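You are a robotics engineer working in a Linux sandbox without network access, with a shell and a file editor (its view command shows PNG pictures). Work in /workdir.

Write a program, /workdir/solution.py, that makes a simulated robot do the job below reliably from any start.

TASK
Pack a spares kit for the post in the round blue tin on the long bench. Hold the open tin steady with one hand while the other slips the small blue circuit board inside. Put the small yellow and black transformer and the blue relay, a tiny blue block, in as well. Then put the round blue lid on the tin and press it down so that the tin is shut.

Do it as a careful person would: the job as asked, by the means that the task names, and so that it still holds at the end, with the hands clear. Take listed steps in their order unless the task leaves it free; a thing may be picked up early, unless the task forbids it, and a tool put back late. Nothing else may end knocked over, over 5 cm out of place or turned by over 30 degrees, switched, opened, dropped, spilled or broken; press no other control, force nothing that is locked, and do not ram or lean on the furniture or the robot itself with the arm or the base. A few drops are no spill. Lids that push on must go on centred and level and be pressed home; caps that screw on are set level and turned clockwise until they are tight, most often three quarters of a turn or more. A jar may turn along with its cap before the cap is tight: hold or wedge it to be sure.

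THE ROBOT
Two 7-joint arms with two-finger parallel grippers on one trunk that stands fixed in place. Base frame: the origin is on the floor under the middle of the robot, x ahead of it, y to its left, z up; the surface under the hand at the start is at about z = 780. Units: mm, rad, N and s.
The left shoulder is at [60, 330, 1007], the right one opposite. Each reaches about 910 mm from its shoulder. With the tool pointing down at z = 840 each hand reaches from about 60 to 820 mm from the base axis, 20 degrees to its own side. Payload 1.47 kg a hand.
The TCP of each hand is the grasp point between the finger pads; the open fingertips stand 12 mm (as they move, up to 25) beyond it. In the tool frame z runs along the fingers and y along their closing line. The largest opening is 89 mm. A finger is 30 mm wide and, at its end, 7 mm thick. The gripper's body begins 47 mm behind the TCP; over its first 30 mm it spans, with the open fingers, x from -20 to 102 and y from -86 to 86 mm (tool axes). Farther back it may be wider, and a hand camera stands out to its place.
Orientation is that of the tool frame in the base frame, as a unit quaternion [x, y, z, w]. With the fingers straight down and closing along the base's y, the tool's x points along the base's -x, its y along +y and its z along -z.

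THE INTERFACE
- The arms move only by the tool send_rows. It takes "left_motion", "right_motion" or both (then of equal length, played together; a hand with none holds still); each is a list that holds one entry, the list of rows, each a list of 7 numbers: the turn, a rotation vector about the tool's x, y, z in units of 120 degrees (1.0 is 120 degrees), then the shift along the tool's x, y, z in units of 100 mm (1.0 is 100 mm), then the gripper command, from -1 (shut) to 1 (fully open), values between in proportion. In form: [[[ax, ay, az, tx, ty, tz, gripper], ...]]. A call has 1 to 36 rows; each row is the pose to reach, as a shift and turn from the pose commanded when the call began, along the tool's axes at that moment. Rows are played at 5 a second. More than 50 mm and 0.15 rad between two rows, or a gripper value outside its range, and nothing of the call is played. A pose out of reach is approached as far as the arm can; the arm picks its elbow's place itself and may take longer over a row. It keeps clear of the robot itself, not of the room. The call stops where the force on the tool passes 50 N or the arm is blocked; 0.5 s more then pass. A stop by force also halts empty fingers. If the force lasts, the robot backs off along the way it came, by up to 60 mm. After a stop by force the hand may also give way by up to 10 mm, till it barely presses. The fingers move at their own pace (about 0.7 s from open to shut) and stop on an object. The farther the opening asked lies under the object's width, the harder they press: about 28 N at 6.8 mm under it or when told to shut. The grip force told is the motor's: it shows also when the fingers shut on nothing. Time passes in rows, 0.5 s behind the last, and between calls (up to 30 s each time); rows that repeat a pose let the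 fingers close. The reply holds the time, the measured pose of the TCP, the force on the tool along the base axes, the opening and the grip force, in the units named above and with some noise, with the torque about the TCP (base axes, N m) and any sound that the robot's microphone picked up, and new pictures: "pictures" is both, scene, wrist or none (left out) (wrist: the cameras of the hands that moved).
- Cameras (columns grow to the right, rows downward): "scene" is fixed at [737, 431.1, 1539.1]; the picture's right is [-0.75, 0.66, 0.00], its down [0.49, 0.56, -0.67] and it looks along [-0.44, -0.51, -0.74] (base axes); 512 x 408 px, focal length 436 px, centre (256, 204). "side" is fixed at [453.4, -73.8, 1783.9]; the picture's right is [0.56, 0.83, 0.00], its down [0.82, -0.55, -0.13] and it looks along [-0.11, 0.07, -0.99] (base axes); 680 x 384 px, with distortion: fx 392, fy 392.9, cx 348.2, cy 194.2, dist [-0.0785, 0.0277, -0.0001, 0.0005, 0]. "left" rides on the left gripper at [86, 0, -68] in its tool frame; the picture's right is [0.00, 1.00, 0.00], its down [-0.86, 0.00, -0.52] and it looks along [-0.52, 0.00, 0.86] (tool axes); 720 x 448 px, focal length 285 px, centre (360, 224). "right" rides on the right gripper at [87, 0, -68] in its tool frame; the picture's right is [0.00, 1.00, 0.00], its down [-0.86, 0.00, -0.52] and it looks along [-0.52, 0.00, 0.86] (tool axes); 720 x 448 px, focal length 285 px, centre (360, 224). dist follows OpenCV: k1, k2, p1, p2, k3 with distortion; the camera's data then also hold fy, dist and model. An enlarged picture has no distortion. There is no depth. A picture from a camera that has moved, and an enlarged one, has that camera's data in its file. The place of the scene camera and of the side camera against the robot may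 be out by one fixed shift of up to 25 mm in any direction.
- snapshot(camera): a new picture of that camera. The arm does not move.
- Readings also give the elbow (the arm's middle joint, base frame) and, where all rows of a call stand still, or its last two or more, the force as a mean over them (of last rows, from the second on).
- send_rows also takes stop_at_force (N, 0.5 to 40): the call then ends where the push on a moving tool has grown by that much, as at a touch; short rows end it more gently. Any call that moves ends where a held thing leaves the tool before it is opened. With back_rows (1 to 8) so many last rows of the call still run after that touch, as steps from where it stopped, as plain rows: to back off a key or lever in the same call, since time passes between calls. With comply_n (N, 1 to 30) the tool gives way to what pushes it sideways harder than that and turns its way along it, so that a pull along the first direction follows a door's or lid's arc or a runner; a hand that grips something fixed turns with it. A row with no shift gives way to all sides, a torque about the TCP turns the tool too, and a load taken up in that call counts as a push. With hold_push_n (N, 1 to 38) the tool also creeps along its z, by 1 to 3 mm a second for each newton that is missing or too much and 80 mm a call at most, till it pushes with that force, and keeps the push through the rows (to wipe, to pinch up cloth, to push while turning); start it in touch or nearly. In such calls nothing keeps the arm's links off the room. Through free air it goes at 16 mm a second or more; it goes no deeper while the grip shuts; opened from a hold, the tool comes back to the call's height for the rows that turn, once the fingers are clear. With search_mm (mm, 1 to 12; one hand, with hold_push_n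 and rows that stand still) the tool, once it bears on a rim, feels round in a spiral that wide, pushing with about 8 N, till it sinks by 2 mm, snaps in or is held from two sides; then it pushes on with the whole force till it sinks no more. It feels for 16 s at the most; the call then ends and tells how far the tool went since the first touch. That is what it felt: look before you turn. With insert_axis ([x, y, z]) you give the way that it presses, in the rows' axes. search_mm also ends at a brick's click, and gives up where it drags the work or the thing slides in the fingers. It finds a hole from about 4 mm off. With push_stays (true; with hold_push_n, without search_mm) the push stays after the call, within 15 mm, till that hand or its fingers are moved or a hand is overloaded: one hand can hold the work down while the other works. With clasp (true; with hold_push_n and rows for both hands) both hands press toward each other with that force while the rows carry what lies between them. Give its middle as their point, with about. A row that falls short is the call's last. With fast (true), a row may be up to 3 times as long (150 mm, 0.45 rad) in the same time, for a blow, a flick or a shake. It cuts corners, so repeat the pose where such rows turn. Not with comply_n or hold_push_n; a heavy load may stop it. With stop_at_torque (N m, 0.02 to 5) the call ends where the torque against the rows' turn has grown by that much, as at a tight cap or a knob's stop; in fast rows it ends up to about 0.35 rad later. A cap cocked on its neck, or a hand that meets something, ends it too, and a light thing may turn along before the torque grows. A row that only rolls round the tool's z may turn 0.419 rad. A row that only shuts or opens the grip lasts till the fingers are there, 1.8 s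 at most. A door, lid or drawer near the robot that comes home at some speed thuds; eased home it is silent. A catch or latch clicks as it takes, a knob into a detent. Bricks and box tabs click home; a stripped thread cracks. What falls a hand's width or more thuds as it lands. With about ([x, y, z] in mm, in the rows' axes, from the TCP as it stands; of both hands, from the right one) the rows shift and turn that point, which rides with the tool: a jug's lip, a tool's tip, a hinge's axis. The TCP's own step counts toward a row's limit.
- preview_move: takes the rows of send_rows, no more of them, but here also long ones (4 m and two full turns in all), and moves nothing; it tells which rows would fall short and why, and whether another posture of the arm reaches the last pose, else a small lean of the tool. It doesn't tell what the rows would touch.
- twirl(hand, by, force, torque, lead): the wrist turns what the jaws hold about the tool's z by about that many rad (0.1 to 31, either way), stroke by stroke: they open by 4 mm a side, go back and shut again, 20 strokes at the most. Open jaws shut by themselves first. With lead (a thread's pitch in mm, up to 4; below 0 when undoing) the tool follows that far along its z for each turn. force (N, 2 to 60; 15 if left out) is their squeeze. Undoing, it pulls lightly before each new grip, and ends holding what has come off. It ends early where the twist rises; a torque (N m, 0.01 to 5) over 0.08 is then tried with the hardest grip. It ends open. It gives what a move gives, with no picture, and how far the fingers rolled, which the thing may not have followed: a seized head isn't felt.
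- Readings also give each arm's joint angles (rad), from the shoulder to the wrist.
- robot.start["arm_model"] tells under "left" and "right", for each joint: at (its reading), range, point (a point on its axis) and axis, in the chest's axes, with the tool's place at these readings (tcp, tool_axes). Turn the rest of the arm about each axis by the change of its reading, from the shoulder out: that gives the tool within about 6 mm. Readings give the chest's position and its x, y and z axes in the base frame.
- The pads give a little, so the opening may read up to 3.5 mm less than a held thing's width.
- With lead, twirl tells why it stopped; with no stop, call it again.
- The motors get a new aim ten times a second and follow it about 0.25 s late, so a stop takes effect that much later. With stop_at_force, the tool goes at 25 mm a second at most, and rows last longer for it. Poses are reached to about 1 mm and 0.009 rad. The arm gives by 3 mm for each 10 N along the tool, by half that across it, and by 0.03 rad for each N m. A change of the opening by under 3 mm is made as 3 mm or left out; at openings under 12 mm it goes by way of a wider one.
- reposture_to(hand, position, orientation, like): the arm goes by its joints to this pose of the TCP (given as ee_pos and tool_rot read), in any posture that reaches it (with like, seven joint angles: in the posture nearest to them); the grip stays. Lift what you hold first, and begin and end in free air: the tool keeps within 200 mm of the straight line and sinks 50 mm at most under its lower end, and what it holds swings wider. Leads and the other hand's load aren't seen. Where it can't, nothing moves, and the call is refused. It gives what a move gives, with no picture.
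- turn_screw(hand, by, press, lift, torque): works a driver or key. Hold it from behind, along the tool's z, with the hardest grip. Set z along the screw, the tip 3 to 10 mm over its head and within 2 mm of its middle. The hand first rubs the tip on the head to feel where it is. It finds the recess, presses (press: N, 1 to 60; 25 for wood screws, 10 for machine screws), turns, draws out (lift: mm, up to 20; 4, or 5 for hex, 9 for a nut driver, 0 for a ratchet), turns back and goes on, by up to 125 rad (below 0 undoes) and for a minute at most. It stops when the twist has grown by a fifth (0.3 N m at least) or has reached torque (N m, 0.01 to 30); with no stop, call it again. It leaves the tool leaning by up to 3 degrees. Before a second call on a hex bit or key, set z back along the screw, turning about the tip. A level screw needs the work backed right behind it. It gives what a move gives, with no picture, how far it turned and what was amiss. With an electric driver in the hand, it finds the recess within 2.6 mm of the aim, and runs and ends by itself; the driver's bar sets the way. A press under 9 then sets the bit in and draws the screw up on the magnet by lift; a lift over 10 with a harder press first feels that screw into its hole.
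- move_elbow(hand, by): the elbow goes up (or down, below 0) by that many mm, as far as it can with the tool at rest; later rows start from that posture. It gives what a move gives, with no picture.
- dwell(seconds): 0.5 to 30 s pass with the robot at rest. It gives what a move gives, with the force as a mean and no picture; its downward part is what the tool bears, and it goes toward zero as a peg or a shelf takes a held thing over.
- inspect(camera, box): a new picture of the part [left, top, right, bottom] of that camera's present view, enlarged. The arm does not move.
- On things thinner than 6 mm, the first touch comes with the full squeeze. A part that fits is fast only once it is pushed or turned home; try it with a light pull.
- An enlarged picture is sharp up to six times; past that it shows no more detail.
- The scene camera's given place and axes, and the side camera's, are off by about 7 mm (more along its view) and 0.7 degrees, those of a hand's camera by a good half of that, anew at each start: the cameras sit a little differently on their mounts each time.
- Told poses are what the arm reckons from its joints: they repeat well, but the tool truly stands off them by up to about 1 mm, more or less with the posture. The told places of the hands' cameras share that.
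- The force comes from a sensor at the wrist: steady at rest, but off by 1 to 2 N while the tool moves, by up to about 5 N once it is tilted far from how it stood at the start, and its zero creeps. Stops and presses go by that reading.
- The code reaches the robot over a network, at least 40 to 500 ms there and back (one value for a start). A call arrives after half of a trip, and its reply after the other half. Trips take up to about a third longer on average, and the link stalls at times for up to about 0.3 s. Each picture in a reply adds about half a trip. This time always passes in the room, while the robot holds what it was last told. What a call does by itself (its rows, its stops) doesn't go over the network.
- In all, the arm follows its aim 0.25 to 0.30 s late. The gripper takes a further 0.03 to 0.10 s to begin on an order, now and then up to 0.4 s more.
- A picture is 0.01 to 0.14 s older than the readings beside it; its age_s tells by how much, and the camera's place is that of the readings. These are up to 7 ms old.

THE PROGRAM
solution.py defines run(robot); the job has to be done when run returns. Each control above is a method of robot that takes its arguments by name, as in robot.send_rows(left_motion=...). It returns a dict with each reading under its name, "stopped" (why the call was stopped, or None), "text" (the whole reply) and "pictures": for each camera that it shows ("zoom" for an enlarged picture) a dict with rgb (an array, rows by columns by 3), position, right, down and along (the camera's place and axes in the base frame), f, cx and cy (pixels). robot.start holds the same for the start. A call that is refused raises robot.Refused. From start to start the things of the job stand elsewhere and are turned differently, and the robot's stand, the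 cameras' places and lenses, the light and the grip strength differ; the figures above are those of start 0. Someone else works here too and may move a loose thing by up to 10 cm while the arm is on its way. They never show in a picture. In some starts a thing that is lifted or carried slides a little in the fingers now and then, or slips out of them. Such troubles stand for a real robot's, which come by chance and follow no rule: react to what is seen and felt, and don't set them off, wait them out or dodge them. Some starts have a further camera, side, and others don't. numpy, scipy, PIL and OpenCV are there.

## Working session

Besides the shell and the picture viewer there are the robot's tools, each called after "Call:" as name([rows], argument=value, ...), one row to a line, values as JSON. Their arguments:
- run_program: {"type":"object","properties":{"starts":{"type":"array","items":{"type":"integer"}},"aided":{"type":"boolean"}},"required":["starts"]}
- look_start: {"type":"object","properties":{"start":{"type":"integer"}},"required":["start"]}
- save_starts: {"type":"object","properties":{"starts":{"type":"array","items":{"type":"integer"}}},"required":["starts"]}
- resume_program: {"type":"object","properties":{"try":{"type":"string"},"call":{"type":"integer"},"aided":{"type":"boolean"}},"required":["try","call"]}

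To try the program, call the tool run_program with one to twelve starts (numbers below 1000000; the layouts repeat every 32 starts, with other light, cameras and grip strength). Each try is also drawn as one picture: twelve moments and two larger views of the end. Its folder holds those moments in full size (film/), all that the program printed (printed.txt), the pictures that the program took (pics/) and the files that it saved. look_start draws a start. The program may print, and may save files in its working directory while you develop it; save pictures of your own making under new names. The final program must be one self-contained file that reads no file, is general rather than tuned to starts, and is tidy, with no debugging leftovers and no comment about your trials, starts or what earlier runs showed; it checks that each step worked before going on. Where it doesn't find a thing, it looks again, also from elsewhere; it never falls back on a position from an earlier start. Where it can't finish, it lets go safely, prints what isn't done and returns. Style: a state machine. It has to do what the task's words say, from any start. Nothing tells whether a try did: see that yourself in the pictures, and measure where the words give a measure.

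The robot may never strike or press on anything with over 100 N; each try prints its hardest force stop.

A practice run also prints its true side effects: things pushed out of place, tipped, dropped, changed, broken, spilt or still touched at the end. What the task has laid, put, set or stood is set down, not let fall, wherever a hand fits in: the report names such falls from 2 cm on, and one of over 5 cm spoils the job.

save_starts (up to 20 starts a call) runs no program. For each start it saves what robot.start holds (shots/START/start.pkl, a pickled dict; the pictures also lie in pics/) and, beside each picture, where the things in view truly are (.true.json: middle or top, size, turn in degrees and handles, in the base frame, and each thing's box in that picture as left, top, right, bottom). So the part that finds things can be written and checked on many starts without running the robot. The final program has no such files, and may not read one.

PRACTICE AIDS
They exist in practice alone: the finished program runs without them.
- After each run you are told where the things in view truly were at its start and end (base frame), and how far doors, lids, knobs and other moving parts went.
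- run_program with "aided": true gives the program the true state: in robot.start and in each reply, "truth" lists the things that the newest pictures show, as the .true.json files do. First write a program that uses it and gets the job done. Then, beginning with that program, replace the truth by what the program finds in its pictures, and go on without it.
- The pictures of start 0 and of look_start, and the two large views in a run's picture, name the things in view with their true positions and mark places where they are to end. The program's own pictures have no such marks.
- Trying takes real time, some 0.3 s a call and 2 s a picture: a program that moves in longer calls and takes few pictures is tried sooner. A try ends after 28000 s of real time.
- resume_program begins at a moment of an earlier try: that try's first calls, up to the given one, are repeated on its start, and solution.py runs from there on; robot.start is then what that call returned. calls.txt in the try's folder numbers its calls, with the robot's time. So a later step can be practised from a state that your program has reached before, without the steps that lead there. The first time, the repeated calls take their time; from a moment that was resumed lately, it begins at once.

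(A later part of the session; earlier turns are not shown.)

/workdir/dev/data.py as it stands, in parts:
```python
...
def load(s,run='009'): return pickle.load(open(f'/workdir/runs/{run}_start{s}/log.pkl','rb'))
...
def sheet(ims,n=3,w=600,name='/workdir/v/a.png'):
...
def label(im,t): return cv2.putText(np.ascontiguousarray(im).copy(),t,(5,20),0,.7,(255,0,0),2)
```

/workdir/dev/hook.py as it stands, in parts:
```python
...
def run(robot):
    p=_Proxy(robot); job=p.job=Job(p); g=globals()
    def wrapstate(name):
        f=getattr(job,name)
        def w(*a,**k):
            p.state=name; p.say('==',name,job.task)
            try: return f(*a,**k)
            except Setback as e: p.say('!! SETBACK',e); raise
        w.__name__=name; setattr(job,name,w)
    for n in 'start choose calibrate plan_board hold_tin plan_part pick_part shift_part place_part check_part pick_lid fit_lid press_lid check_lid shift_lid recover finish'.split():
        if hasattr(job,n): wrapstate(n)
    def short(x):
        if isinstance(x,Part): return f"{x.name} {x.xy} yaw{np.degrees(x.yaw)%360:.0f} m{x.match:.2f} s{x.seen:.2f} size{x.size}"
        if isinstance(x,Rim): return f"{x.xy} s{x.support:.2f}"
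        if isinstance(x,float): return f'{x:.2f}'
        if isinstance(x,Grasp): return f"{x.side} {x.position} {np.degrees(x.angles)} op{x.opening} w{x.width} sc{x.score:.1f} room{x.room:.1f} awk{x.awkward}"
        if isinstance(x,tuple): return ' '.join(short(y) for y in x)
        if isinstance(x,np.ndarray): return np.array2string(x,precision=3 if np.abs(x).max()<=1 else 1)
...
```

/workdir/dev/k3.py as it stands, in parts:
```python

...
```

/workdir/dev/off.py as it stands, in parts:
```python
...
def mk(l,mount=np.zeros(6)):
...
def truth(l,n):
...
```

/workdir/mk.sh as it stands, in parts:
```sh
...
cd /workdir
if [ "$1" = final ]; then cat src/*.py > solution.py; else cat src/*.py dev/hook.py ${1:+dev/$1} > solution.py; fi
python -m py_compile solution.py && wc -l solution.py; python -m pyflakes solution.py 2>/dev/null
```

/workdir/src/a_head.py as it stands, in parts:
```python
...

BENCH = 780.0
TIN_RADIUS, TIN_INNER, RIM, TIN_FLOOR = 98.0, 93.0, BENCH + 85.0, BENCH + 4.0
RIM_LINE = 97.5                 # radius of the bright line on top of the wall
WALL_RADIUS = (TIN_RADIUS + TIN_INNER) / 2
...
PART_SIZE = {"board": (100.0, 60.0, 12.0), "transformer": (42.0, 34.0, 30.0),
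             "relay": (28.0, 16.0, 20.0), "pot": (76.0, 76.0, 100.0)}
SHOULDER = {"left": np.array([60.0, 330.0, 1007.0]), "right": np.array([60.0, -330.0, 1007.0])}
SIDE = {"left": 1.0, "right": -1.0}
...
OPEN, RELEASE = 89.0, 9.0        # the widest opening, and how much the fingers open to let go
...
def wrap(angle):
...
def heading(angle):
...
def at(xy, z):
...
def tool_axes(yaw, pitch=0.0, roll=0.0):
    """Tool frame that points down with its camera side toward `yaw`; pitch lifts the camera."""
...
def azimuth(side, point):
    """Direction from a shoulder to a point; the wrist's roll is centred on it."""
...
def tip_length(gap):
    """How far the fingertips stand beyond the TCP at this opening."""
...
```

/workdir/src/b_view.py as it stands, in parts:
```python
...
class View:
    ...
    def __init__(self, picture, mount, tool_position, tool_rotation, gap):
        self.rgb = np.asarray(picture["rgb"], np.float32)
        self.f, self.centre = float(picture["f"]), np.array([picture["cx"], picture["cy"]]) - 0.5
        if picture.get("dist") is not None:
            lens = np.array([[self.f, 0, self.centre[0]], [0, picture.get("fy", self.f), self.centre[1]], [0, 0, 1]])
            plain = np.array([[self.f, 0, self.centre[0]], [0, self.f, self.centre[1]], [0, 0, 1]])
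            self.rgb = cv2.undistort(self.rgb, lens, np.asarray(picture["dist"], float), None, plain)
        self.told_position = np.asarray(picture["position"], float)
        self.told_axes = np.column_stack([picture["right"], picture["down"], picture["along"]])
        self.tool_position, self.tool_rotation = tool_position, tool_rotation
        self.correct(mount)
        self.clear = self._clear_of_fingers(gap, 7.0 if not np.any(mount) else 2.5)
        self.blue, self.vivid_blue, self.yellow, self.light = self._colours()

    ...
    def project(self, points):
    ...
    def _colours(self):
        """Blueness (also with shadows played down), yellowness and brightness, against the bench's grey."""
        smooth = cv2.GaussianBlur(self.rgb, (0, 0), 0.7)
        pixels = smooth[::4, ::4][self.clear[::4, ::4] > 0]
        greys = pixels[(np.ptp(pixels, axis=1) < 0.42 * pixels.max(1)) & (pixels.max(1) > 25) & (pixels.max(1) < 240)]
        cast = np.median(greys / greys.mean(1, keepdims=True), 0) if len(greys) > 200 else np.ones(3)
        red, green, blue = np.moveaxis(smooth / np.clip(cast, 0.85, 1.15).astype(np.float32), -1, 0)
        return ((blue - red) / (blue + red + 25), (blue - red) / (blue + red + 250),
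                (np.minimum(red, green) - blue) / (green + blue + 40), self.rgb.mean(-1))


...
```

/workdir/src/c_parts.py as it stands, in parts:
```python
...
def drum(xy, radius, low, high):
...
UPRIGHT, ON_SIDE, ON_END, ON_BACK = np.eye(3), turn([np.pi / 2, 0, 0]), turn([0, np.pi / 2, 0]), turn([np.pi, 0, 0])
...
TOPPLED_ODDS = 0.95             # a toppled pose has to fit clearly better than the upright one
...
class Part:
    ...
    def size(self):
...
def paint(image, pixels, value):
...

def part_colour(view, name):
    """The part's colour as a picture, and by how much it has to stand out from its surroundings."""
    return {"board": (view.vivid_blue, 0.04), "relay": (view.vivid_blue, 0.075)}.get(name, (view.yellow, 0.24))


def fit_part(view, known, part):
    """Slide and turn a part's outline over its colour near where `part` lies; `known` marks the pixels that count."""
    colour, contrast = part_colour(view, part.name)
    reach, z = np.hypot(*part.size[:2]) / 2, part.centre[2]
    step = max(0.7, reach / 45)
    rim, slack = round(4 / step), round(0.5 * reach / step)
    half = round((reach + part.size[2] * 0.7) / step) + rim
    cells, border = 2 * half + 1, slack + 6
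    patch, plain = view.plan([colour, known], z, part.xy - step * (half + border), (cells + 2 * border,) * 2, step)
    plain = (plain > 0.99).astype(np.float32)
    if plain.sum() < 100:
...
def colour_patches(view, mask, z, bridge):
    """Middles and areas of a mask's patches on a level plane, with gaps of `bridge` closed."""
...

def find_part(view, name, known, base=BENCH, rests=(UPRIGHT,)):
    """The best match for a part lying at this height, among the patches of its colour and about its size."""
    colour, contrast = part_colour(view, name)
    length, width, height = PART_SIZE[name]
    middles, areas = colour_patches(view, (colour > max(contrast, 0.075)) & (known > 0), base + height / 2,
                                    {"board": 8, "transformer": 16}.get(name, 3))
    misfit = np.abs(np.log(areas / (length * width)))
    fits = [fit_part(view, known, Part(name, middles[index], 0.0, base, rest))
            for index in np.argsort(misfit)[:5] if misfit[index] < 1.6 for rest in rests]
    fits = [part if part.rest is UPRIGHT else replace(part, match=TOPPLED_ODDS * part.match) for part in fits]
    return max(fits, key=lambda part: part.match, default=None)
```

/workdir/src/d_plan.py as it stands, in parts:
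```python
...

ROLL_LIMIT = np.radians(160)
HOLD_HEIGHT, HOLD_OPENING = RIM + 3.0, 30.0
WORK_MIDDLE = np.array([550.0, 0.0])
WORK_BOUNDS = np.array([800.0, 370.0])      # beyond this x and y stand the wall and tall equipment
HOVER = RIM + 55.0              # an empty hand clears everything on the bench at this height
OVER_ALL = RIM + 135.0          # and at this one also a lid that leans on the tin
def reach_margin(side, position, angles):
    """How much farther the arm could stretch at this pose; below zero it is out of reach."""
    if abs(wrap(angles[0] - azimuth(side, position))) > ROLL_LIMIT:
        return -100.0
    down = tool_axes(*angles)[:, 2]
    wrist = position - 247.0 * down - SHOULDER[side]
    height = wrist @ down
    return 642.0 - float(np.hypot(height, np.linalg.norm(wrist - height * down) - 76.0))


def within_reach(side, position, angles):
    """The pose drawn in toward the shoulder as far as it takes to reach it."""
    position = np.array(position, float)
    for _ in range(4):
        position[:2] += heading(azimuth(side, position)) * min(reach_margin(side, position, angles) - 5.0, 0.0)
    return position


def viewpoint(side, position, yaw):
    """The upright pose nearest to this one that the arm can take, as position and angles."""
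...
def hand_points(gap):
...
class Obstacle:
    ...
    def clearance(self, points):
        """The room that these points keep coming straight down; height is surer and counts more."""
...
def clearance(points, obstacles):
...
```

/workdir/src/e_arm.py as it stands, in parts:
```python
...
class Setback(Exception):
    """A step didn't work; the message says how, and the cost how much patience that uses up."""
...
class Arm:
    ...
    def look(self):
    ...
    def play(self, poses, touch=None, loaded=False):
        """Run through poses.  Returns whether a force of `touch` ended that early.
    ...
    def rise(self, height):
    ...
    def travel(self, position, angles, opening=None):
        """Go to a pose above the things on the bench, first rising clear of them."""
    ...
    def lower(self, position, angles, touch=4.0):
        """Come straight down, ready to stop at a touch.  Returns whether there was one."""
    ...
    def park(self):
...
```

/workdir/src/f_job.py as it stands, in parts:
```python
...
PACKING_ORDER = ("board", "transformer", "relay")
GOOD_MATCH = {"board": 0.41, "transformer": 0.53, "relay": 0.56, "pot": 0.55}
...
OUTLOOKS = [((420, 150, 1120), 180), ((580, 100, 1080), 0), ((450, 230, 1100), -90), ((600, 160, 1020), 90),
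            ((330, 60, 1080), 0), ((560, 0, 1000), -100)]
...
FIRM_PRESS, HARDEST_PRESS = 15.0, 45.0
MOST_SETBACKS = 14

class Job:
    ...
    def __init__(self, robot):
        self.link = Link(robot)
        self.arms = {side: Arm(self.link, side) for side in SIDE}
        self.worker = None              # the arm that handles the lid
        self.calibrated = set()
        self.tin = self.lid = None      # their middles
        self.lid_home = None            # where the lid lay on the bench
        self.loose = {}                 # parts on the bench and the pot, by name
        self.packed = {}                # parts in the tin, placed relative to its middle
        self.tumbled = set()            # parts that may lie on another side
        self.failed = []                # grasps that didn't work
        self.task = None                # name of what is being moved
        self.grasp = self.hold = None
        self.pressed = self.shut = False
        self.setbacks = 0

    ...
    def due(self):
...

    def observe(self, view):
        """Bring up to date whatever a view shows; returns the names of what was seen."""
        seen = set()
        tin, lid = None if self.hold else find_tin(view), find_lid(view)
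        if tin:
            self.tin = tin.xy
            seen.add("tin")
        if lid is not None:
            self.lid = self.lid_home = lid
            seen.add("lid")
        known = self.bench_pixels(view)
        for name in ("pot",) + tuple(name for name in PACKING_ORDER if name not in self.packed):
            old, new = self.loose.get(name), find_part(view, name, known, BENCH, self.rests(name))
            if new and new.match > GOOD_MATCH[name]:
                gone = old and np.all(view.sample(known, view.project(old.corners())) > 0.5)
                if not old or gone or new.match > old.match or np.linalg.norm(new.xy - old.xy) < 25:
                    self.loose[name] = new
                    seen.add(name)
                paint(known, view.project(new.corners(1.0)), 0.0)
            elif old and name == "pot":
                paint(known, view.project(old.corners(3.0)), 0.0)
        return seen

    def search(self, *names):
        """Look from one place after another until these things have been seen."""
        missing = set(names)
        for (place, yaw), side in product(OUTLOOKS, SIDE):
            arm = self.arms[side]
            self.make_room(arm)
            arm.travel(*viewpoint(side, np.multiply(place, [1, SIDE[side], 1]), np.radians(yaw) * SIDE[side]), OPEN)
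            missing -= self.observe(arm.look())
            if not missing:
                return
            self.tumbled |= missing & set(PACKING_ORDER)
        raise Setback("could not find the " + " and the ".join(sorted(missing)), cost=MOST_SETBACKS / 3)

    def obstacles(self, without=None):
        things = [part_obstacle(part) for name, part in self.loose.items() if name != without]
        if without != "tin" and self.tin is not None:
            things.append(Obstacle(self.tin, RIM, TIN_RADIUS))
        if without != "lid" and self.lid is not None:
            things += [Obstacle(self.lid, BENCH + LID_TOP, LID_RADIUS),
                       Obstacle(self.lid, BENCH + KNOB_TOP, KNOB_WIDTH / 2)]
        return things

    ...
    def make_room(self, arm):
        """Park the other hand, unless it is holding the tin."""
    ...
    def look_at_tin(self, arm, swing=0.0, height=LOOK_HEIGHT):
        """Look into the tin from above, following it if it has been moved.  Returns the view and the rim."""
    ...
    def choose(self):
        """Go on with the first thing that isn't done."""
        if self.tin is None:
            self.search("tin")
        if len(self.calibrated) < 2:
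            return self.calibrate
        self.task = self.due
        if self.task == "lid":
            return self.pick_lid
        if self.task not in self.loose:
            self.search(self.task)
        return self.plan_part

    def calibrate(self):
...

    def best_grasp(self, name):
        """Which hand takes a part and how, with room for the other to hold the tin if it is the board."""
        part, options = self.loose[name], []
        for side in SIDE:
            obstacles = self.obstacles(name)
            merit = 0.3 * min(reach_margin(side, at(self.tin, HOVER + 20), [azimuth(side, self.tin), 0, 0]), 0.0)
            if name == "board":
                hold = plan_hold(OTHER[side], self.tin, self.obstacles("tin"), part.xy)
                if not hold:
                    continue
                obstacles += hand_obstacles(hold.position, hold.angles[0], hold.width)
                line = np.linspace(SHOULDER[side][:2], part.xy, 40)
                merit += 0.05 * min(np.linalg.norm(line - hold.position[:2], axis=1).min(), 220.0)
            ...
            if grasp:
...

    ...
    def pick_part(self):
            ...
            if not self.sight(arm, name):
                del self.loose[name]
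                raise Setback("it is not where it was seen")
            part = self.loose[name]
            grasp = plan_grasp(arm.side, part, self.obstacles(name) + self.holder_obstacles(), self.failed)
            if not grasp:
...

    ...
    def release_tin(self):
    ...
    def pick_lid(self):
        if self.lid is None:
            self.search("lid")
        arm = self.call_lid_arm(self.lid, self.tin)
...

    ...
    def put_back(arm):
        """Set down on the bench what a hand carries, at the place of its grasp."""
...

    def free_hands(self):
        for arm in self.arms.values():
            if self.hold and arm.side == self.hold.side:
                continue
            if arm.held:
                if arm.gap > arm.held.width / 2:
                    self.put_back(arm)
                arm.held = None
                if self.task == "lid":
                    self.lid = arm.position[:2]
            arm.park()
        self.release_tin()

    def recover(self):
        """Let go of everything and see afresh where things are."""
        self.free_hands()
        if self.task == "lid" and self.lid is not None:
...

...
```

```bash
cd /workdir && ls dev runs runs/022* | head -120; cat dev/off.py dev/data.py dev/t11.py dev/t12.py dev/lg.py
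```

```text
dev:
base.py
data.py
e1.py
e2.py
e3.py
e4.py
e5.py
e6.py
e7.py
e8.py
handgrid.py
hook.py
k1.py
k2.py
k3.py
lg.py
mounts.pkl
off.py
src_v1
src_v2
t1.py
t10.py
t11.py
t12.py
t13.py
t2.py
t3.pkl
t3.py
t3r.py
t4.py
t5.py
t6.pkl
t6.py
t7.py
t8.py
t9.py
tags.py
v1.py
v2.py
v3.py
x1.py
x2.py
x3.py
x4.py
x5.py

runs:
003_start0
004_start0
005_start0
006_start0
007_start0
008_start0
009_start1
009_start10
009_start13
009_start2
009_start23
009_start24
009_start28
009_start29
009_start3
009_start6
009_start7
009_start8
010_start2
011_start0
011_start1
011_start2
012_start0
012_start1
012_start2
013_start1
014_start1
015_start1
016_start1
016_start3
016_start4
016_start5
016_start6
016_start7
017_start10
017_start11
017_start12
017_start13
017_start14
017_start15
017_start16
017_start17
017_start18
017_start19
017_start8
017_start9
018_start11
019_start1
020_start10
020_start11
021_start1
021_start3
021_start9
022_start0
022_start2
022_start20
022_start21
022_start22
022_start25

runs/022_start0:
calls.txt
dbg.txt
film
film.png
log.pkl
pics
printed.txt
solution.py

runs/022_start2:
calls.txt
import sys,glob,json; sys.path.insert(0,'/workdir/dev')
from data import *
import time
exec(''.join(open(f).read() for f in sorted(glob.glob('/workdir/src/[a-d]_*.py'))))
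np.set_printoptions(precision=1,suppress=True,linewidth=200)
def mk(l,mount=np.zeros(6)):
    h=l['cam'];st=l['st']
    return View(l['pic'],mount,np.array(st[h+'_ee_pos']),Rotation.from_quat(st[h+'_tool_rot']).as_matrix(),st[h+'_finger_gap'])
def truth(l,n):
    t=[t for t in l['st'].get('truth',[]) if t['name']==n and t['centre'][2]!=806]
    return t[0] if t else None
import pickle,glob,numpy as np,cv2
def load(s,run='009'): return pickle.load(open(f'/workdir/runs/{run}_start{s}/log.pkl','rb'))
S=[1,2,3,6,7,8,10,13,23,24,28,29]
def sheet(ims,n=3,w=600,name='/workdir/v/a.png'):
    ims=[cv2.resize(i,(w,int(w*i.shape[0]/i.shape[1])),interpolation=cv2.INTER_AREA) for i in ims]
    H=max(i.shape[0] for i in ims); ims=[np.pad(i,((0,H-i.shape[0]),(0,0),(0,0))) for i in ims]
    while len(ims)%n: ims.append(ims[0]*0)
    cv2.imwrite(name,np.vstack([np.hstack(ims[i:i+n]) for i in range(0,len(ims),n)])[:,:,::-1])
def label(im,t): return cv2.putText(np.ascontiguousarray(im).copy(),t,(5,20),0,.7,(255,0,0),2)
from off import *
TN={'board':'timing board','transformer':'transformer','relay':'relay'}
run,name=sys.argv[1:3]; ims=[]
for s in map(int,sys.argv[3:]):
  for l in load(s,run):
    if l['tag']!='photo_'+name: continue
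    t=truth(l,TN[name])
    if not t: continue
    v=mk(l,l['mount']); px=v.project(np.array(t['centre']))
    if not(10<px[0]<710 and 10<px[1]<438): continue
    out=[]; known=v.clear.copy()
    for n,top,r in (('biscuit tin',RIM+2,101),('lid',BENCH+16,104),('yellow pot',BENCH+100,42)):
        u=truth(l,n)
        if u: paint(known,v.project(drum(u['centre'][:2],r,BENCH,top)),0.)
    if name=='relay' and truth(l,'timing board'):
        u=truth(l,'timing board'); paint(known,v.project(Part('board',np.array(u['centre'][:2]),np.radians(u['yaw']),BENCH,UPRIGHT).corners(1)),0.)
    for r in (UPRIGHT,)+TOPPLED[name]:
        p=find_part(v,name,known,BENCH,(r,))
        out.append(f"{p.match:.2f}/{np.linalg.norm(p.xy-t['centre'][:2]):.0f}/{(np.degrees(p.yaw)-t['yaw']+45)%90-45:.0f}" if p else '-')
    R=90 if name=='board' else 45
    x,y=px.astype(int); crop=lambda a:cv2.resize(np.pad(a,((R,R),(R,R),(0,0)))[y:y+2*R,x:x+2*R],(200,200),interpolation=cv2.INTER_CUBIC)
    print(s,l['n'],l['cam'][0],t['tilt'],t['centre'][2],out)
    ims.append(label(crop(l['pic']['rgb']),f"{l['n']} {t['tilt']}"))
sheet(ims[:56],7,180)
from off import *
run=sys.argv[1]; ims=[]
for s in map(int,sys.argv[2:]):
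  k=0
  for l in load(s,run):
    t=truth(l,'timing board')
    if not t or t['tilt']<5 or l['tag'] not in('pick_part','choose'): continue
    v=mk(l,l['mount']); px=v.project(np.array(t['centre']))
    if not(60<px[0]<660 and 60<px[1]<388): continue
    R=100; x,y=px.astype(int); crop=lambda a:cv2.resize(np.pad(a,((R,R),(R,R),(0,0)))[y:y+2*R,x:x+2*R],(300,300),interpolation=cv2.INTER_CUBIC)
    print(s,l['n'],l['tag'],t['tilt'],t['centre'],t['foot_top_z'])
    ims.append(label(crop(l['pic']['rgb']),f"{s} {l['n']} {t['tilt']}")); k+=1
    if k==4: break
sheet(ims,4,300)
import sys,re
# lg.py run start pattern before after
f=f'/workdir/runs/{sys.argv[1]}_start{sys.argv[2]}/dbg.txt'; L=open(f).read().split('\n')
pat=sys.argv[3]; b,a=int(sys.argv[4]),int(sys.argv[5]); k=int(sys.argv[6]) if len(sys.argv)>6 else None
def c(l):
    l=re.sub(r'stopped in row (\d+) \(\w+ hand\): the force on the tool changed.*',r'TOUCH\1',l)
    l=l.replace('send_ ','').replace('fNone ','').replace('.0,',',').replace('.0]',']').replace("'",'').replace('      truth','  T')
    l=re.sub(r' +',' ',l); l=re.sub(r'size\[.*','',l); return l[:190]
hits=[i for i,l in enumerate(L) if re.search(pat,l)]
if k is not None: hits=hits[k:k+1] if k>=0 else hits[k:][:1]
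for i in hits:
    print('-----',sys.argv[2]); print('\n'.join(c(l) for l in L[max(0,i-b):i+a+1]))
```

```bash
cd /workdir && cat > dev/t14.py <<'E'
import glob,json,numpy as np,collections
D=collections.defaultdict(list)
for f in glob.glob('/workdir/shots/*/**/*.true.json',recursive=True):
    T=json.load(open(f)); T=T if isinstance(T,list) else T.get('things',T)
    for t in T:
        D[t['name']].append(t.get('centre') or t.get('top'))
for n,v in sorted(D.items()):
    v=np.array(v); print(f"{n:28s}",len(v),v.min(0),v.max(0))
E
python dev/t14.py; grep -h "SETBACK" runs/01[6-9]*/dbg.txt runs/020*/dbg.txt | sort | uniq -c | sort -rn
```

```text
biscuit tin                  160 [ 302. -170.  822.] [481.  -5. 822.]
lid                          160 [350. 150. 797.] [450. 250. 797.]
main board                   8 [ 560. -750.  808.] [ 610. -750.  808.]
power board                  16 [ 490. -630.  813.] [ 590. -530.  813.]
relay                        160 [ 454. -305.  790.] [682.  91. 790.]
television chassis           8 [ 520. -710.  815.] [ 570. -710.  815.]
television speaker           8 [ 420. -910.  814.] [ 470. -910.  814.]
timing board                 168 [ 430. -710.  786.] [678. 128. 806.]
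transformer                  160 [ 481. -147.  795.] [686. 190. 795.]
yellow pot                   156 [ 350. -340.  830.] [ 450. -240.  830.]
     28 !! SETBACK could not find the transformer
     15 !! SETBACK it slipped out of the fingers
      8 !! SETBACK the fingers did not close on it
      4 !! SETBACK a finger met something on the way down
      2 !! SETBACK the left arm was stopped: stopped in row 3 (left hand): the arm was blocked (forearm on something outside); the commanded pose is now the measured one
      2 !! SETBACK the left arm was stopped: stopped in row 2 (left hand): the arm was blocked; the commanded pose is now the measured one
      2 !! SETBACK it did not go over the rim
      1 !! SETBACK the views of the tin disagree
      1 !! SETBACK the tin's wall is not between the fingers
      1 !! SETBACK the left arm was stopped: stopped in row 9 (left hand): the force on the tool passed its limit at 64 N (the readings are from after the stop); the commanded pose is now the measured one
      1 !! SETBACK the left arm was stopped: stopped in row 9 (left hand): the force on the tool passed its limit at 50 N (the readings are from after the stop); the commanded pose is now the measured one
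      1 !! SETBACK the left arm was stopped: stopped in row 9 (left hand): the force on the tool passed its limit at 114 N (the readings are from after the stop); the commanded pose is now the measured one
      1 !! SETBACK the left arm was stopped: stopped in row 15 (left hand): the arm was blocked (forearm on something outside); the commanded pose is now the measured one
```

View /workdir/start0/pics/000_scene.png

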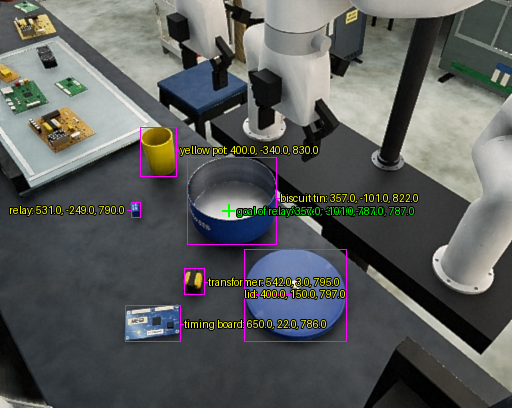

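```bash
cd /workdir && for s in 0 2 20 21 22 25; do echo "== $s"; python - <<E
import sys; sys.path.insert(0,'dev')
from off import *
last=None
for l in load($s,'022'):
    t=truth(l,'timing board'); u=truth(l,'biscuit tin')
    if t and u:
        k=(tuple(t['centre']),t['yaw'],t['tilt'])
        if k!=last and t['centre'][2]<860: print(l['n'],l['tag'],k,'r',round(float(np.linalg.norm(np.array(t['centre'][:2])-u['centre'][:2]))),u['centre'],t['foot_top_z'])
        last=k
E
done 2>&1 | cut -c1-150 | awk '/^==/{n=0} n++<9'
```

```text
== 0
1 start ((650.0, 22.0, 786.0), 148.0, 0) r 318 [357.0, -101.0, 822.0] [780.0, 792.0]
79 recover ((474.0, -26.0, 784.0), 142.0, 177) r 194 [370.0, -190.0, 822.0] [775.0, 793.0]
== 2
1 start ((623.0, -138.0, 786.0), 19.0, 0) r 210 [413.0, -146.0, 822.0] [780.0, 792.0]
82 recover ((502.0, -55.0, 830.0), -4.0, 83) r 109 [394.0, -67.0, 822.0] [780.0, 881.0]
117 pick_part ((503.0, -55.0, 830.0), -4.0, 83) r 109 [395.0, -67.0, 822.0] [780.0, 881.0]
271 recover ((503.0, -55.0, 830.0), -4.0, 84) r 108 [395.0, -64.0, 822.0] [780.0, 881.0]
442 hold_tin ((504.0, -55.0, 830.0), -5.0, 85) r 107 [397.0, -63.0, 822.0] [780.0, 881.0]
493 pick_part ((504.0, -55.0, 830.0), -5.0, 86) r 105 [399.0, -62.0, 823.0] [780.0, 881.0]
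506 recover ((505.0, -55.0, 830.0), -5.0, 86) r 106 [399.0, -62.0, 822.0] [780.0, 881.0]
536 hold_tin ((579.0, -76.0, 784.0), 178.0, 177) r 178 [402.0, -62.0, 822.0] [775.0, 793.0]
== 20
1 start ((602.0, -42.0, 786.0), 122.0, 0) r 241 [361.0, -48.0, 822.0] [780.0, 792.0]
65 recover ((515.0, -46.0, 786.0), 120.0, 0) r 157 [358.0, -49.0, 822.0] [780.0, 792.0]
89 shift_part ((560.0, 32.0, 786.0), 119.0, 0) r 218 [358.0, -49.0, 822.0] [780.0, 792.0]
119 recover ((485.0, -1.0, 786.0), 104.0, 0) r 141 [353.0, -50.0, 822.0] [780.0, 792.0]
142 shift_part ((570.0, -32.0, 786.0), 104.0, 0) r 218 [353.0, -50.0, 822.0] [780.0, 792.0]
177 recover ((549.0, -16.0, 784.0), 69.0, 177) r 206 [346.0, -52.0, 822.0] [775.0, 793.0]
== 21
1 start ((604.0, -45.0, 786.0), 137.0, 0) r 222 [386.0, -5.0, 822.0] [780.0, 792.0]
67 recover ((493.0, 20.0, 810.0), 101.0, 71) r 112 [383.0, -2.0, 822.0] [780.0, 840.0]
147 hold_tin ((494.0, 20.0, 810.0), 101.0, 72) r 111 [384.0, 3.0, 823.0] [780.0, 841.0]
158 pick_part ((493.0, 20.0, 810.0), 101.0, 72) r 110 [384.0, 3.0, 823.0] [780.0, 841.0]
196 hold_tin ((494.0, 20.0, 810.0), 101.0, 73) r 111 [384.0, 5.0, 822.0] [780.0, 841.0]
256 pick_part ((494.0, 20.0, 810.0), 102.0, 73) r 111 [384.0, 7.0, 823.0] [780.0, 841.0]
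294 hold_tin ((494.0, 20.0, 810.0), 102.0, 74) r 110 [384.0, 10.0, 823.0] [780.0, 841.0]
296 pick_part ((495.0, 20.0, 810.0), 102.0, 74) r 111 [384.0, 10.0, 823.0] [780.0, 841.0]
== 22
1 start ((592.0, 32.0, 786.0), -66.0, 0) r 317 [302.0, -96.0, 822.0] [780.0, 792.0]
65 recover ((471.0, -91.0, 790.0), -30.0, 162) r 169 [302.0, -97.0, 822.0] [775.0, 805.0]
== 25
1 start ((600.0, -24.0, 786.0), 57.0, 0) r 248 [356.0, -68.0, 822.0] [780.0, 792.0]
49 pick_part ((670.0, -72.0, 786.0), 55.0, 0) r 313 [357.0, -70.0, 822.0] [780.0, 792.0]
101 recover ((589.0, -84.0, 786.0), 115.0, 0) r 235 [354.0, -69.0, 822.0] [780.0, 792.0]
135 recover ((512.0, -49.0, 786.0), 114.0, 0) r 159 [355.0, -71.0, 822.0] [780.0, 792.0]
158 shift_part ((557.0, 28.0, 786.0), 114.0, 0) r 225 [355.0, -71.0, 822.0] [780.0, 792.0]
192 recover ((534.0, 35.0, 784.0), 151.0, 177) r 206 [359.0, -73.0, 822.0] [775.0, 793.0]
```

```bash
cd /workdir && cp -r src dev/src_v3 && python - <<'E'
import re
def sub(f,a,b,n=1):
    s=open(f).read(); assert s.count(a)>=1,(f,a); assert n!=1 or s.count(a)==1,(f,a,s.count(a)); open(f,'w').write(s.replace(a,b))
# --- colours
sub('src/b_view.py','self.blue, self.vivid_blue, self.yellow, self.light = self._colours()','self.blue, self.vivid_blue, self.yellow, self.green, self.light = self._colours()')
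sub('src/b_view.py','"""Blueness (also with shadows played down), yellowness and brightness, against the bench\'s grey."""','"""Blue (also with shadows played down), yellow, green and brightness, against the bench\'s grey."""')
sub('src/b_view.py','''(np.minimum(red, green) - blue) / (green + blue + 40), self.rgb.mean(-1))''','''(np.minimum(red, green) - blue) / (green + blue + 40),
                (2 * green - red - blue) / (2 * green + red + blue + 80), self.rgb.mean(-1))''')
sub('src/c_parts.py','''def part_colour(view, name):
    """The part's colour as a picture, and by how much it has to stand out from its surroundings."""
    return''','''def part_colour(view, name, rest):
    """The part's colour as a picture, and by how much it has to stand out from its surroundings."""
    if name == "board" and rest is ON_BACK:
        return view.green, 0.05
    return''')
sub('src/c_parts.py','part_colour(view, part.name)','part_colour(view, part.name, part.rest)')
s=open('src/c_parts.py').read(); i=s.index('def find_part(')
s=s[:i]+'''def find_part(view, name, known, base=BENCH, rests=(UPRIGHT,)):
    """The best match for a part lying at this height, among the patches of its colour and about its size."""
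    length, width, height = PART_SIZE[name]
    fits = []
    for rest in rests:
        colour, contrast = part_colour(view, name, rest)
        middles, areas = colour_patches(view, (colour > max(contrast, 0.075)) & (known > 0), base + height / 2,
                                        {"board": 8, "transformer": 16}.get(name, 3))
        misfit = np.abs(np.log(areas / (length * width)))
        if name != "pot":
            misfit[np.any((middles < WORK_AREA[0]) | (middles > WORK_AREA[1]), axis=1)] = np.inf
        for index in np.argsort(misfit)[:5]:
            if misfit[index] < 1.6:
                part = fit_part(view, known, Part(name, middles[index], 0.0, base, rest))
                fits.append(part if rest is UPRIGHT else replace(part, match=TOPPLED_ODDS * part.match))
    return max(fits, key=lambda part: part.match, default=None)
'''
open('src/c_parts.py','w').write(s)
sub('src/a_head.py','''BENCH = 780.0
''','''BENCH = 780.0
WORK_AREA = np.array([[220.0, -430.0], [800.0, 370.0]])     # the free stretch of bench, up to the wall and equipment
''')
sub('src/d_plan.py','''WORK_BOUNDS = np.array([800.0, 370.0])      # beyond this x and y stand the wall and tall equipment
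''','')
sub('src/d_plan.py','WORK_BOUNDS','WORK_AREA[1]')
# --- inner reach
sub('src/d_plan.py','''ROLL_LIMIT = np.radians(160)
''','''ROLL_LIMIT = np.radians(160)
LEAST_REACH = 190.0             # how near to the shoulder's upright axis the hand can come
''')
sub('src/d_plan.py','''    if abs(wrap(angles[0] - azimuth(side, position))) > ROLL_LIMIT:
        return -100.0
''','''    cramped = np.linalg.norm(position[:2] - SHOULDER[side][:2]) < LEAST_REACH
    if cramped or abs(wrap(angles[0] - azimuth(side, position))) > ROLL_LIMIT:
        return -100.0
''')
sub('src/d_plan.py','''    """The pose drawn in toward the shoulder as far as it takes to reach it."""
    position = np.array(position, float)
    for _ in range(4):
        position[:2] += heading(azimuth(side, position)) * min(reach_margin(side, position, angles) - 5.0, 0.0)
''','''    """The position moved toward the shoulder or away from it as far as it takes to reach it."""
    position, outward = np.array(position, float), heading(azimuth(side, position))
    position[:2] += outward * max(LEAST_REACH + 5.0 - np.linalg.norm(position[:2] - SHOULDER[side][:2]), 0.0)
    for _ in range(4):
        position[:2] += outward * min(reach_margin(side, position, angles) - 5.0, 0.0)
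''')
# --- job
f='src/f_job.py'
sub(f,'''        self.failed = []                # grasps that didn't work
''','''        self.doubted = []               # sightings that a closer look did not bear out
        self.failed = []                # grasps that didn't work
''')
sub(f,'''            if new and new.match > GOOD_MATCH[name]:
''','''            if new and self.convincing(new):
''')
sub(f,'''    def observe(self, view):''','''    def convincing(self, part):
        doubt = any(old.name == part.name and np.linalg.norm(old.xy - part.xy) < 30 for old in self.doubted)
        return part.match > GOOD_MATCH[part.name] + 0.15 * doubt

    def observe(self, view):''')
sub(f,'''                del self.loose[name]
                raise Setback("it is not where it was seen")
            part = self.loose[name]''','''                self.doubted.append(self.loose.pop(name))
                raise Setback("it is not where it was seen")
            part = self.loose[name]''')
s=open(f).read(); i=s.index('    def search('); j=s.index('    def obstacles(')
s=s[:i]+'''    def search(self, name):
        """Look from one place after another until a thing has been seen.  Returns whether it was."""
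        for (place, yaw), side in product(OUTLOOKS, SIDE):
            arm = self.arms[side]
            self.make_room(arm)
            arm.travel(*viewpoint(side, np.multiply(place, [1, SIDE[side], 1]), np.radians(yaw) * SIDE[side]), OPEN)
            if name in self.observe(arm.look()):
                return True
            self.tumbled |= {name} & set(PACKING_ORDER)
        return False

    def locate(self, name):
        if not self.search(name):
            raise Setback(f"could not find the {name}", cost=MOST_SETBACKS / 3)

'''+s[j:]
s=s.replace('self.search("tin")','self.locate("tin")').replace('self.search("lid")','self.locate("lid")')
open(f,'w').write(s)
sub(f,'''        if self.task not in self.loose:
            self.search(self.task)
        return self.plan_part
''','''        return self.plan_part if self.task in self.loose else self.seek_part
''')
sub(f,'''    def best_grasp(self, name):''','''    def seek_part(self):
        """Search for the part that is due.  A board that has fallen may lean on the tin, where it can't be told."""
        if self.task == "board" and self.board_way is not None:
            return self.plan_part if self.search("board") else self.sweep_wall
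        self.locate(self.task)
        return self.plan_part

    def sweep_wall(self):
        """Run the shut fingertips round the outside of the tin, so that a board leaning there falls flat."""
        arm = self.arms[self.grasp.side]
        self.make_room(arm)
        self.observe(self.look_at_tin(arm)[0])
        poses = plan_sweep(arm.side, self.tin, self.board_way, self.obstacles("tin"))
        self.board_way = None
        if poses:
            arm.travel(at(poses[0], HOVER), poses[0][3:], 0.0)
            if not arm.lower(*np.split(poses[0], 2)):
                arm.play(poses[1:], 6.0)
            arm.rise(HOVER)
        return self.seek_part

    def best_grasp(self, name):''')
sub(f,'''        self.grasp = self.hold = None
''','''        self.grasp = self.hold = None
        self.board_way = None           # direction from the tin to where the board was last taken up
''')
sub(f,'''                del self.loose[name]
                ready =''','''                del self.loose[name]
                if name == "board":
                    self.board_way = np.arctan2(*(part.xy - self.tin)[::-1])
                ready =''')
s=open(f).read(); i=s.index('    def free_hands('); j=s.index('    def recover(')
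s=s[:i]+'''    def free_hands(self):
        try:
            for arm in self.arms.values():
                if self.hold and arm.side == self.hold.side:
                    continue
                if arm.held:
                    if arm.gap > arm.held.width / 2:
                        self.put_back(arm)
                    arm.held = None
                    if self.task == "lid":
                        self.lid = arm.position[:2]
                arm.park()
        finally:
            self.release_tin()

'''+s[j:]
open(f,'w').write(s)
open('src/d_plan.py','a').write('''

def plan_sweep(side, tin, way, obstacles):
    """Poses that lead the shut fingertips closely round the tin's outside, as far as is free to either side of `way`."""
    camera = np.pi * (abs(wrap(way - azimuth(side, tin))) > np.pi / 2)
    halves = []
    for sense in (-1, 1):
        halves.append([])
        for angle in way + sense * np.radians(np.arange(2, 85, 4)):
            position = at(tin + (TIN_RADIUS + 20) * heading(angle), BENCH + 36 + tip_length(0.0))
            ahead = azimuth(side, position)
            angles = [ahead + wrap(angle + camera - ahead), 0.0, 0.0]
            room = clearance(position + hand_points(0.0) @ tool_axes(*angles).T, obstacles)
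            if room < 5 or reach_margin(side, at(position, HOVER), angles) < 0:
                break
            halves[-1].append(np.append(position, angles))
    return halves[0][::-1] + halves[1]
''')
sub('dev/hook.py','plan_board hold_tin','seek_part sweep_wall hold_tin')
E
sed -i 's/^MOST_SETBACKS = 14/MOST_SETBACKS = 24/' src/f_job.py; ./mk.sh k3.py; python dev/t11.py 022 board 0 2>&1 | head; sed -i "s/if l\['tag'\]!='photo_'+name: continue/if l['tag'] not in('photo_'+name,'recover','pick_part','choose'): continue/" dev/t11.py; python dev/t11.py 022 board 0 20 25 | awk '$4>100' | head -60
```

```text
1554 solution.py
Traceback (most recent call last):
  File "/workdir/dev/t11.py", line 24, in <module>
    sheet(ims[:56],7,180)
    ~~~~~^^^^^^^^^^^^^^^^
  File "/workdir/dev/data.py", line 6, in sheet
    H=max(i.shape[0] for i in ims); ims=[np.pad(i,((0,H-i.shape[0]),(0,0),(0,0))) for i in ims]
ValueError: max() iterable argument is empty
0 79 l 177 784.0 ['0.24/262/43', '0.51/4/2']
0 89 l 177 784.0 ['0.24/264/40', '0.52/4/2']
0 94 r 177 784.0 ['-', '0.49/6/-2']
0 99 l 177 784.0 ['-', '0.52/3/2']
0 103 r 177 784.0 ['-', '0.50/4/2']
0 131 l 177 784.0 ['0.24/264/34', '0.52/4/2']
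0 140 l 177 784.0 ['0.24/264/34', '0.51/5/2']
0 145 r 177 784.0 ['-', '0.48/4/-0']
0 150 l 177 784.0 ['-', '0.51/3/4']
0 154 r 177 784.0 ['-', '0.50/5/2']
0 180 l 177 784.0 ['0.24/262/44', '0.52/4/0']
0 189 l 177 784.0 ['0.24/263/40', '0.53/4/0']
0 194 r 177 784.0 ['-', '0.49/6/-0']
0 198 l 177 784.0 ['-', '0.52/3/2']
0 202 r 177 784.0 ['-', '0.50/5/2']
0 231 l 177 784.0 ['0.24/263/36', '0.52/4/0']
0 240 l 177 784.0 ['0.24/264/40', '0.51/5/2']
0 245 r 177 784.0 ['-', '0.49/6/-2']
0 249 l 177 784.0 ['-', '0.52/3/2']
0 252 r 177 784.0 ['-', '0.50/7/-0']
0 279 l 177 784.0 ['0.24/262/43', '0.52/4/0']
0 288 l 177 784.0 ['0.24/262/42', '0.52/5/-1']
0 293 r 177 784.0 ['-', '0.48/5/-0']
0 298 l 177 784.0 ['-', '0.52/3/2']
0 302 r 177 784.0 ['-', '0.50/5/2']
0 330 l 177 784.0 ['0.24/262/43', '0.53/5/2']
0 339 l 177 784.0 ['0.25/263/43', '0.54/3/-0']
0 344 r 177 784.0 ['-', '0.49/5/-0']
0 349 l 177 784.0 ['-', '0.52/3/2']
0 352 r 177 784.0 ['-', '0.50/5/2']
0 379 l 177 784.0 ['0.24/263/40', '0.52/5/0']
0 388 l 177 784.0 ['0.24/262/43', '0.53/4/0']
0 393 r 177 784.0 ['-', '0.50/7/-0']
0 398 l 177 784.0 ['-', '0.51/3/2']
0 402 r 177 784.0 ['-', '0.50/5/2']
0 431 l 177 784.0 ['0.25/262/43', '0.52/5/2']
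0 440 l 177 784.0 ['0.24/263/42', '0.52/4/-1']
0 445 r 177 784.0 ['-', '0.48/4/-0']
0 450 l 177 784.0 ['-', '0.52/3/2']
0 453 r 177 784.0 ['-', '0.50/4/2']
0 479 l 177 784.0 ['0.23/261/44', '0.54/5/2']
0 488 l 177 784.0 ['0.24/261/44', '0.51/4/2']
0 493 r 177 784.0 ['-', '0.48/5/-0']
0 497 l 177 784.0 ['-', '0.52/3/2']
0 501 r 177 784.0 ['-', '0.50/4/2']
0 528 l 177 784.0 ['0.24/263/42', '0.52/5/2']
0 537 l 177 784.0 ['0.23/263/42', '0.52/5/2']
0 542 r 177 784.0 ['-', '0.50/6/-0']
0 546 l 177 784.0 ['-', '0.52/3/2']
0 549 r 177 784.0 ['-', '0.50/7/-0']
0 576 l 177 784.0 ['0.23/262/42', '0.52/4/2']
0 585 l 177 784.0 ['0.23/208/-22', '0.51/5/2']
0 590 r 177 784.0 ['-', '0.49/6/-2']
0 595 l 177 784.0 ['-', '0.52/3/2']
0 599 r 177 784.0 ['-', '0.49/5/2']
0 626 l 177 784.0 ['0.23/208/-24', '0.52/5/0']
0 635 l 177 784.0 ['0.23/263/42', '0.52/4/0']
0 640 r 177 784.0 ['-', '0.49/6/-0']
0 644 l 177 784.0 ['-', '0.52/3/2']
0 648 r 177 784.0 ['-', '0.50/7/-0']
```

```bash
cd /workdir && cat > dev/t15.py <<'E'
from off import *
ims=[]
for s in (0,20,22,25):
  k=0
  for l in load(s,'022'):
    t=truth(l,'timing board')
    if not t or t['tilt']<100: continue
    v=mk(l,l['mount']); px=v.project(np.array(t['centre']))
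    if not(60<px[0]<660 and 60<px[1]<388): continue
    known=v.clear.copy(); u=truth(l,'biscuit tin')
    if u: paint(known,v.project(drum(u['centre'][:2],101,BENCH,RIM+2)),0.)
    p=find_part(v,'board',known,BENCH,(ON_BACK,))
    print(s,l['n'],t['tilt'],p and (round(p.match,2),p.xy-t['centre'][:2],round(p.seen,2),round((np.degrees(p.yaw)-t['yaw']+90)%180-90)))
    R=70; x,y=px.astype(int); crop=lambda a:cv2.resize(np.pad(a,((R,R),(R,R),(0,0)))[y:y+2*R,x:x+2*R],(220,220),interpolation=cv2.INTER_CUBIC)
    ims.append(label(crop(l['pic']['rgb']),f"{s} {l['n']}")); ims.append(crop(np.repeat(np.clip(v.green*1000,0,255).astype(np.uint8)[...,None],3,2))); k+=1
    if k==3: break
sheet(ims,6,220)
E
python dev/t15.py
```

```text
0 79 177 (0.51, array([-3.4, -2.7]), 1.0, 2)
0 89 177 (0.52, array([-3.3, -3. ]), 1.0, 2)
0 94 177 (0.49, array([5.9, 1.5]), 1.0, -2)
20 177 177 (0.48, array([-10. ,  -1.8]), 1.0, -1)
20 186 177 (0.48, array([-11.7,  -1.6]), 1.0, -2)
20 191 177 (0.51, array([-111.4, -260. ]), 1.0, -5)
22 65 162 (0.7, array([-0.2,  0.7]), 1.0, -2)
22 75 162 (0.7, array([-0.5,  1.3]), 1.0, -2)
22 80 162 (0.57, array([-116.6, -258.5]), 1.0, 22)
25 192 177 (0.5, array([-3.8, -3.6]), 1.0, 2)
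25 203 177 (0.48, array([-2.2, -3.3]), 1.0, 1)
25 208 177 (0.53, array([-101.9, -386.2]), 1.0, 68)
```

View /workdir/v/a.png

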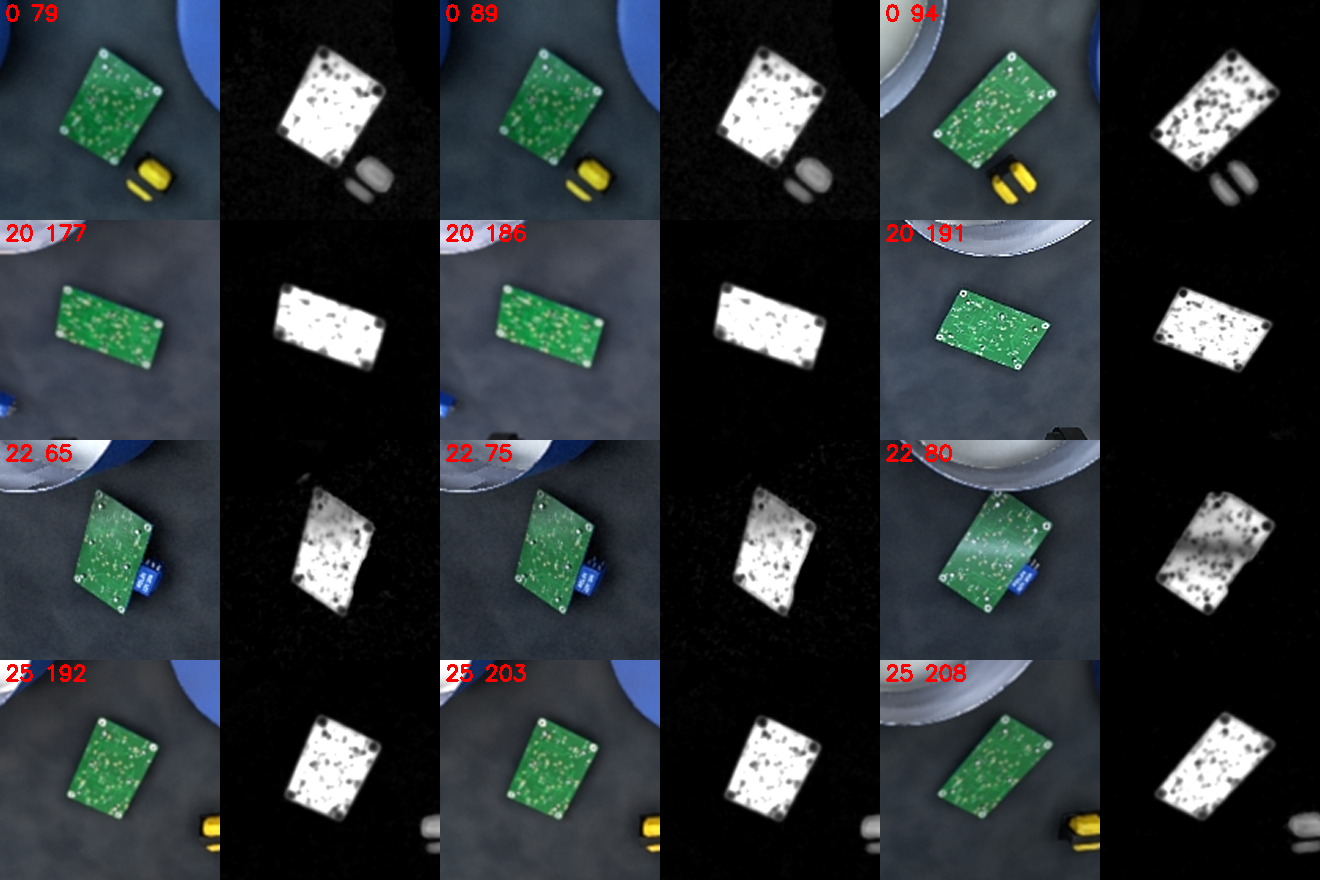

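```bash
cd /workdir && python - <<'E'
s=open('src/b_view.py').read()
s=s.replace("(2 * green - red - blue) / (2 * green + red + blue + 80), self.rgb.mean(-1))","(green - np.maximum(red, blue)) / (green + 40), self.rgb.mean(-1))")
open('src/b_view.py','w').write(s)
E
for c in 0.06 0.09 0.12 0.15; do sed -i -E "s/return view.green, [0-9.]+/return view.green, $c/" src/c_parts.py; echo "contrast $c"; python dev/t15.py | cut -c1-70 | paste - - ; done
```

```text
contrast 0.06
0 79 177 (0.55, array([-3.4, -3.4]), 1.0, 0)	0 89 177 (0.56, array([-3.3, -3.4]), 1.0, 2)
0 94 177 (0.48, array([6.9, 0.9]), 1.0, -2)	20 177 177 (0.47, array([-9.5, -0.7]), 1.0, -2)
20 186 177 (0.47, array([-10.1,  -0.9]), 1.0, -2)	20 191 177 (0.47, array([-5.9, -3.9]), 1.0, 2)
22 65 162 (0.7, array([ 0.7, -1.2]), 1.0, -4)	22 75 162 (0.69, array([ 0.7, -0.7]), 1.0, -4)
22 80 162 (0.46, array([ 7.1, -0.5]), 1.0, -12)	25 192 177 (0.52, array([-3.5, -2.6]), 1.0, -1)
25 203 177 (0.5, array([-3.2, -2.1]), 1.0, -1)	25 208 177 (0.46, array([1.9, 1.4]), 1.0, -2)
contrast 0.09
0 79 177 (0.6, array([-3.2, -1.9]), 1.0, 2)	0 89 177 (0.6, array([-3.2, -3.5]), 1.0, 2)
0 94 177 (0.52, array([2. , 3.4]), 1.0, -6)	20 177 177 (0.5, array([-7.,  2.]), 1.0, -2)
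20 186 177 (0.5, array([-8.8,  0.4]), 1.0, -2)	20 191 177 (0.52, array([-0.9,  2.6]), 1.0, -1)
22 65 162 (0.7, array([ 1.9, -2.4]), 1.0, -4)	22 75 162 (0.69, array([ 2.2, -0.8]), 1.0, -4)
22 80 162 (0.51, array([5.9, 0.8]), 1.0, -8)	25 192 177 (0.58, array([-3.4, -2.7]), 1.0, -1)
25 203 177 (0.55, array([-0.6,  3.1]), 1.0, -3)	25 208 177 (0.51, array([-4.5, -2.4]), 1.0, -2)
contrast 0.12
0 79 177 (0.65, array([-1.9, -1. ]), 1.0, 4)	0 89 177 (0.65, array([-0.4,  0.2]), 1.0, -2)
0 94 177 (0.62, array([0.7, 1.8]), 1.0, 1)	20 177 177 (0.55, array([-7.1,  0.4]), 1.0, 0)
20 186 177 (0.55, array([-7.6,  0.8]), 1.0, 0)	20 191 177 (0.6, array([-1. ,  2.6]), 1.0, -1)
22 65 162 (0.7, array([ 3.9, -2.5]), 1.0, -6)	22 75 162 (0.7, array([ 2.3, -1.9]), 1.0, -3)
22 80 162 (0.54, array([5.7, 1.3]), 1.0, -8)	25 192 177 (0.62, array([-1. ,  1.3]), 1.0, -3)
25 203 177 (0.61, array([-0.6,  1.8]), 1.0, -3)	25 208 177 (0.6, array([-3.7, -1.4]), 1.0, -2)
contrast 0.15
0 79 177 (0.69, array([-1.9, -0.9]), 1.0, 2)	0 89 177 (0.7, array([-0.5,  0.3]), 1.0, 0)
0 94 177 (0.69, array([1.8, 1.5]), 1.0, 1)	20 177 177 (0.6, array([-3.5, -0.8]), 1.0, -4)
20 186 177 (0.62, array([-6.5,  0.7]), 1.0, 0)	20 191 177 (0.67, array([-2.3, -1.3]), 1.0, -1)
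22 65 162 (0.71, array([ 4.1, -2.4]), 1.0, -6)	22 75 162 (0.71, array([ 3.8, -2.1]), 1.0, -6)
22 80 162 (0.53, array([2.6, 1.6]), 0.99, 6)	25 192 177 (0.68, array([-2.2, -0.1]), 1.0, 0)
25 203 177 (0.67, array([-2.2,  0.4]), 1.0, 0)	25 208 177 (0.69, array([-2.3, -0.1]), 1.0, -2)
```

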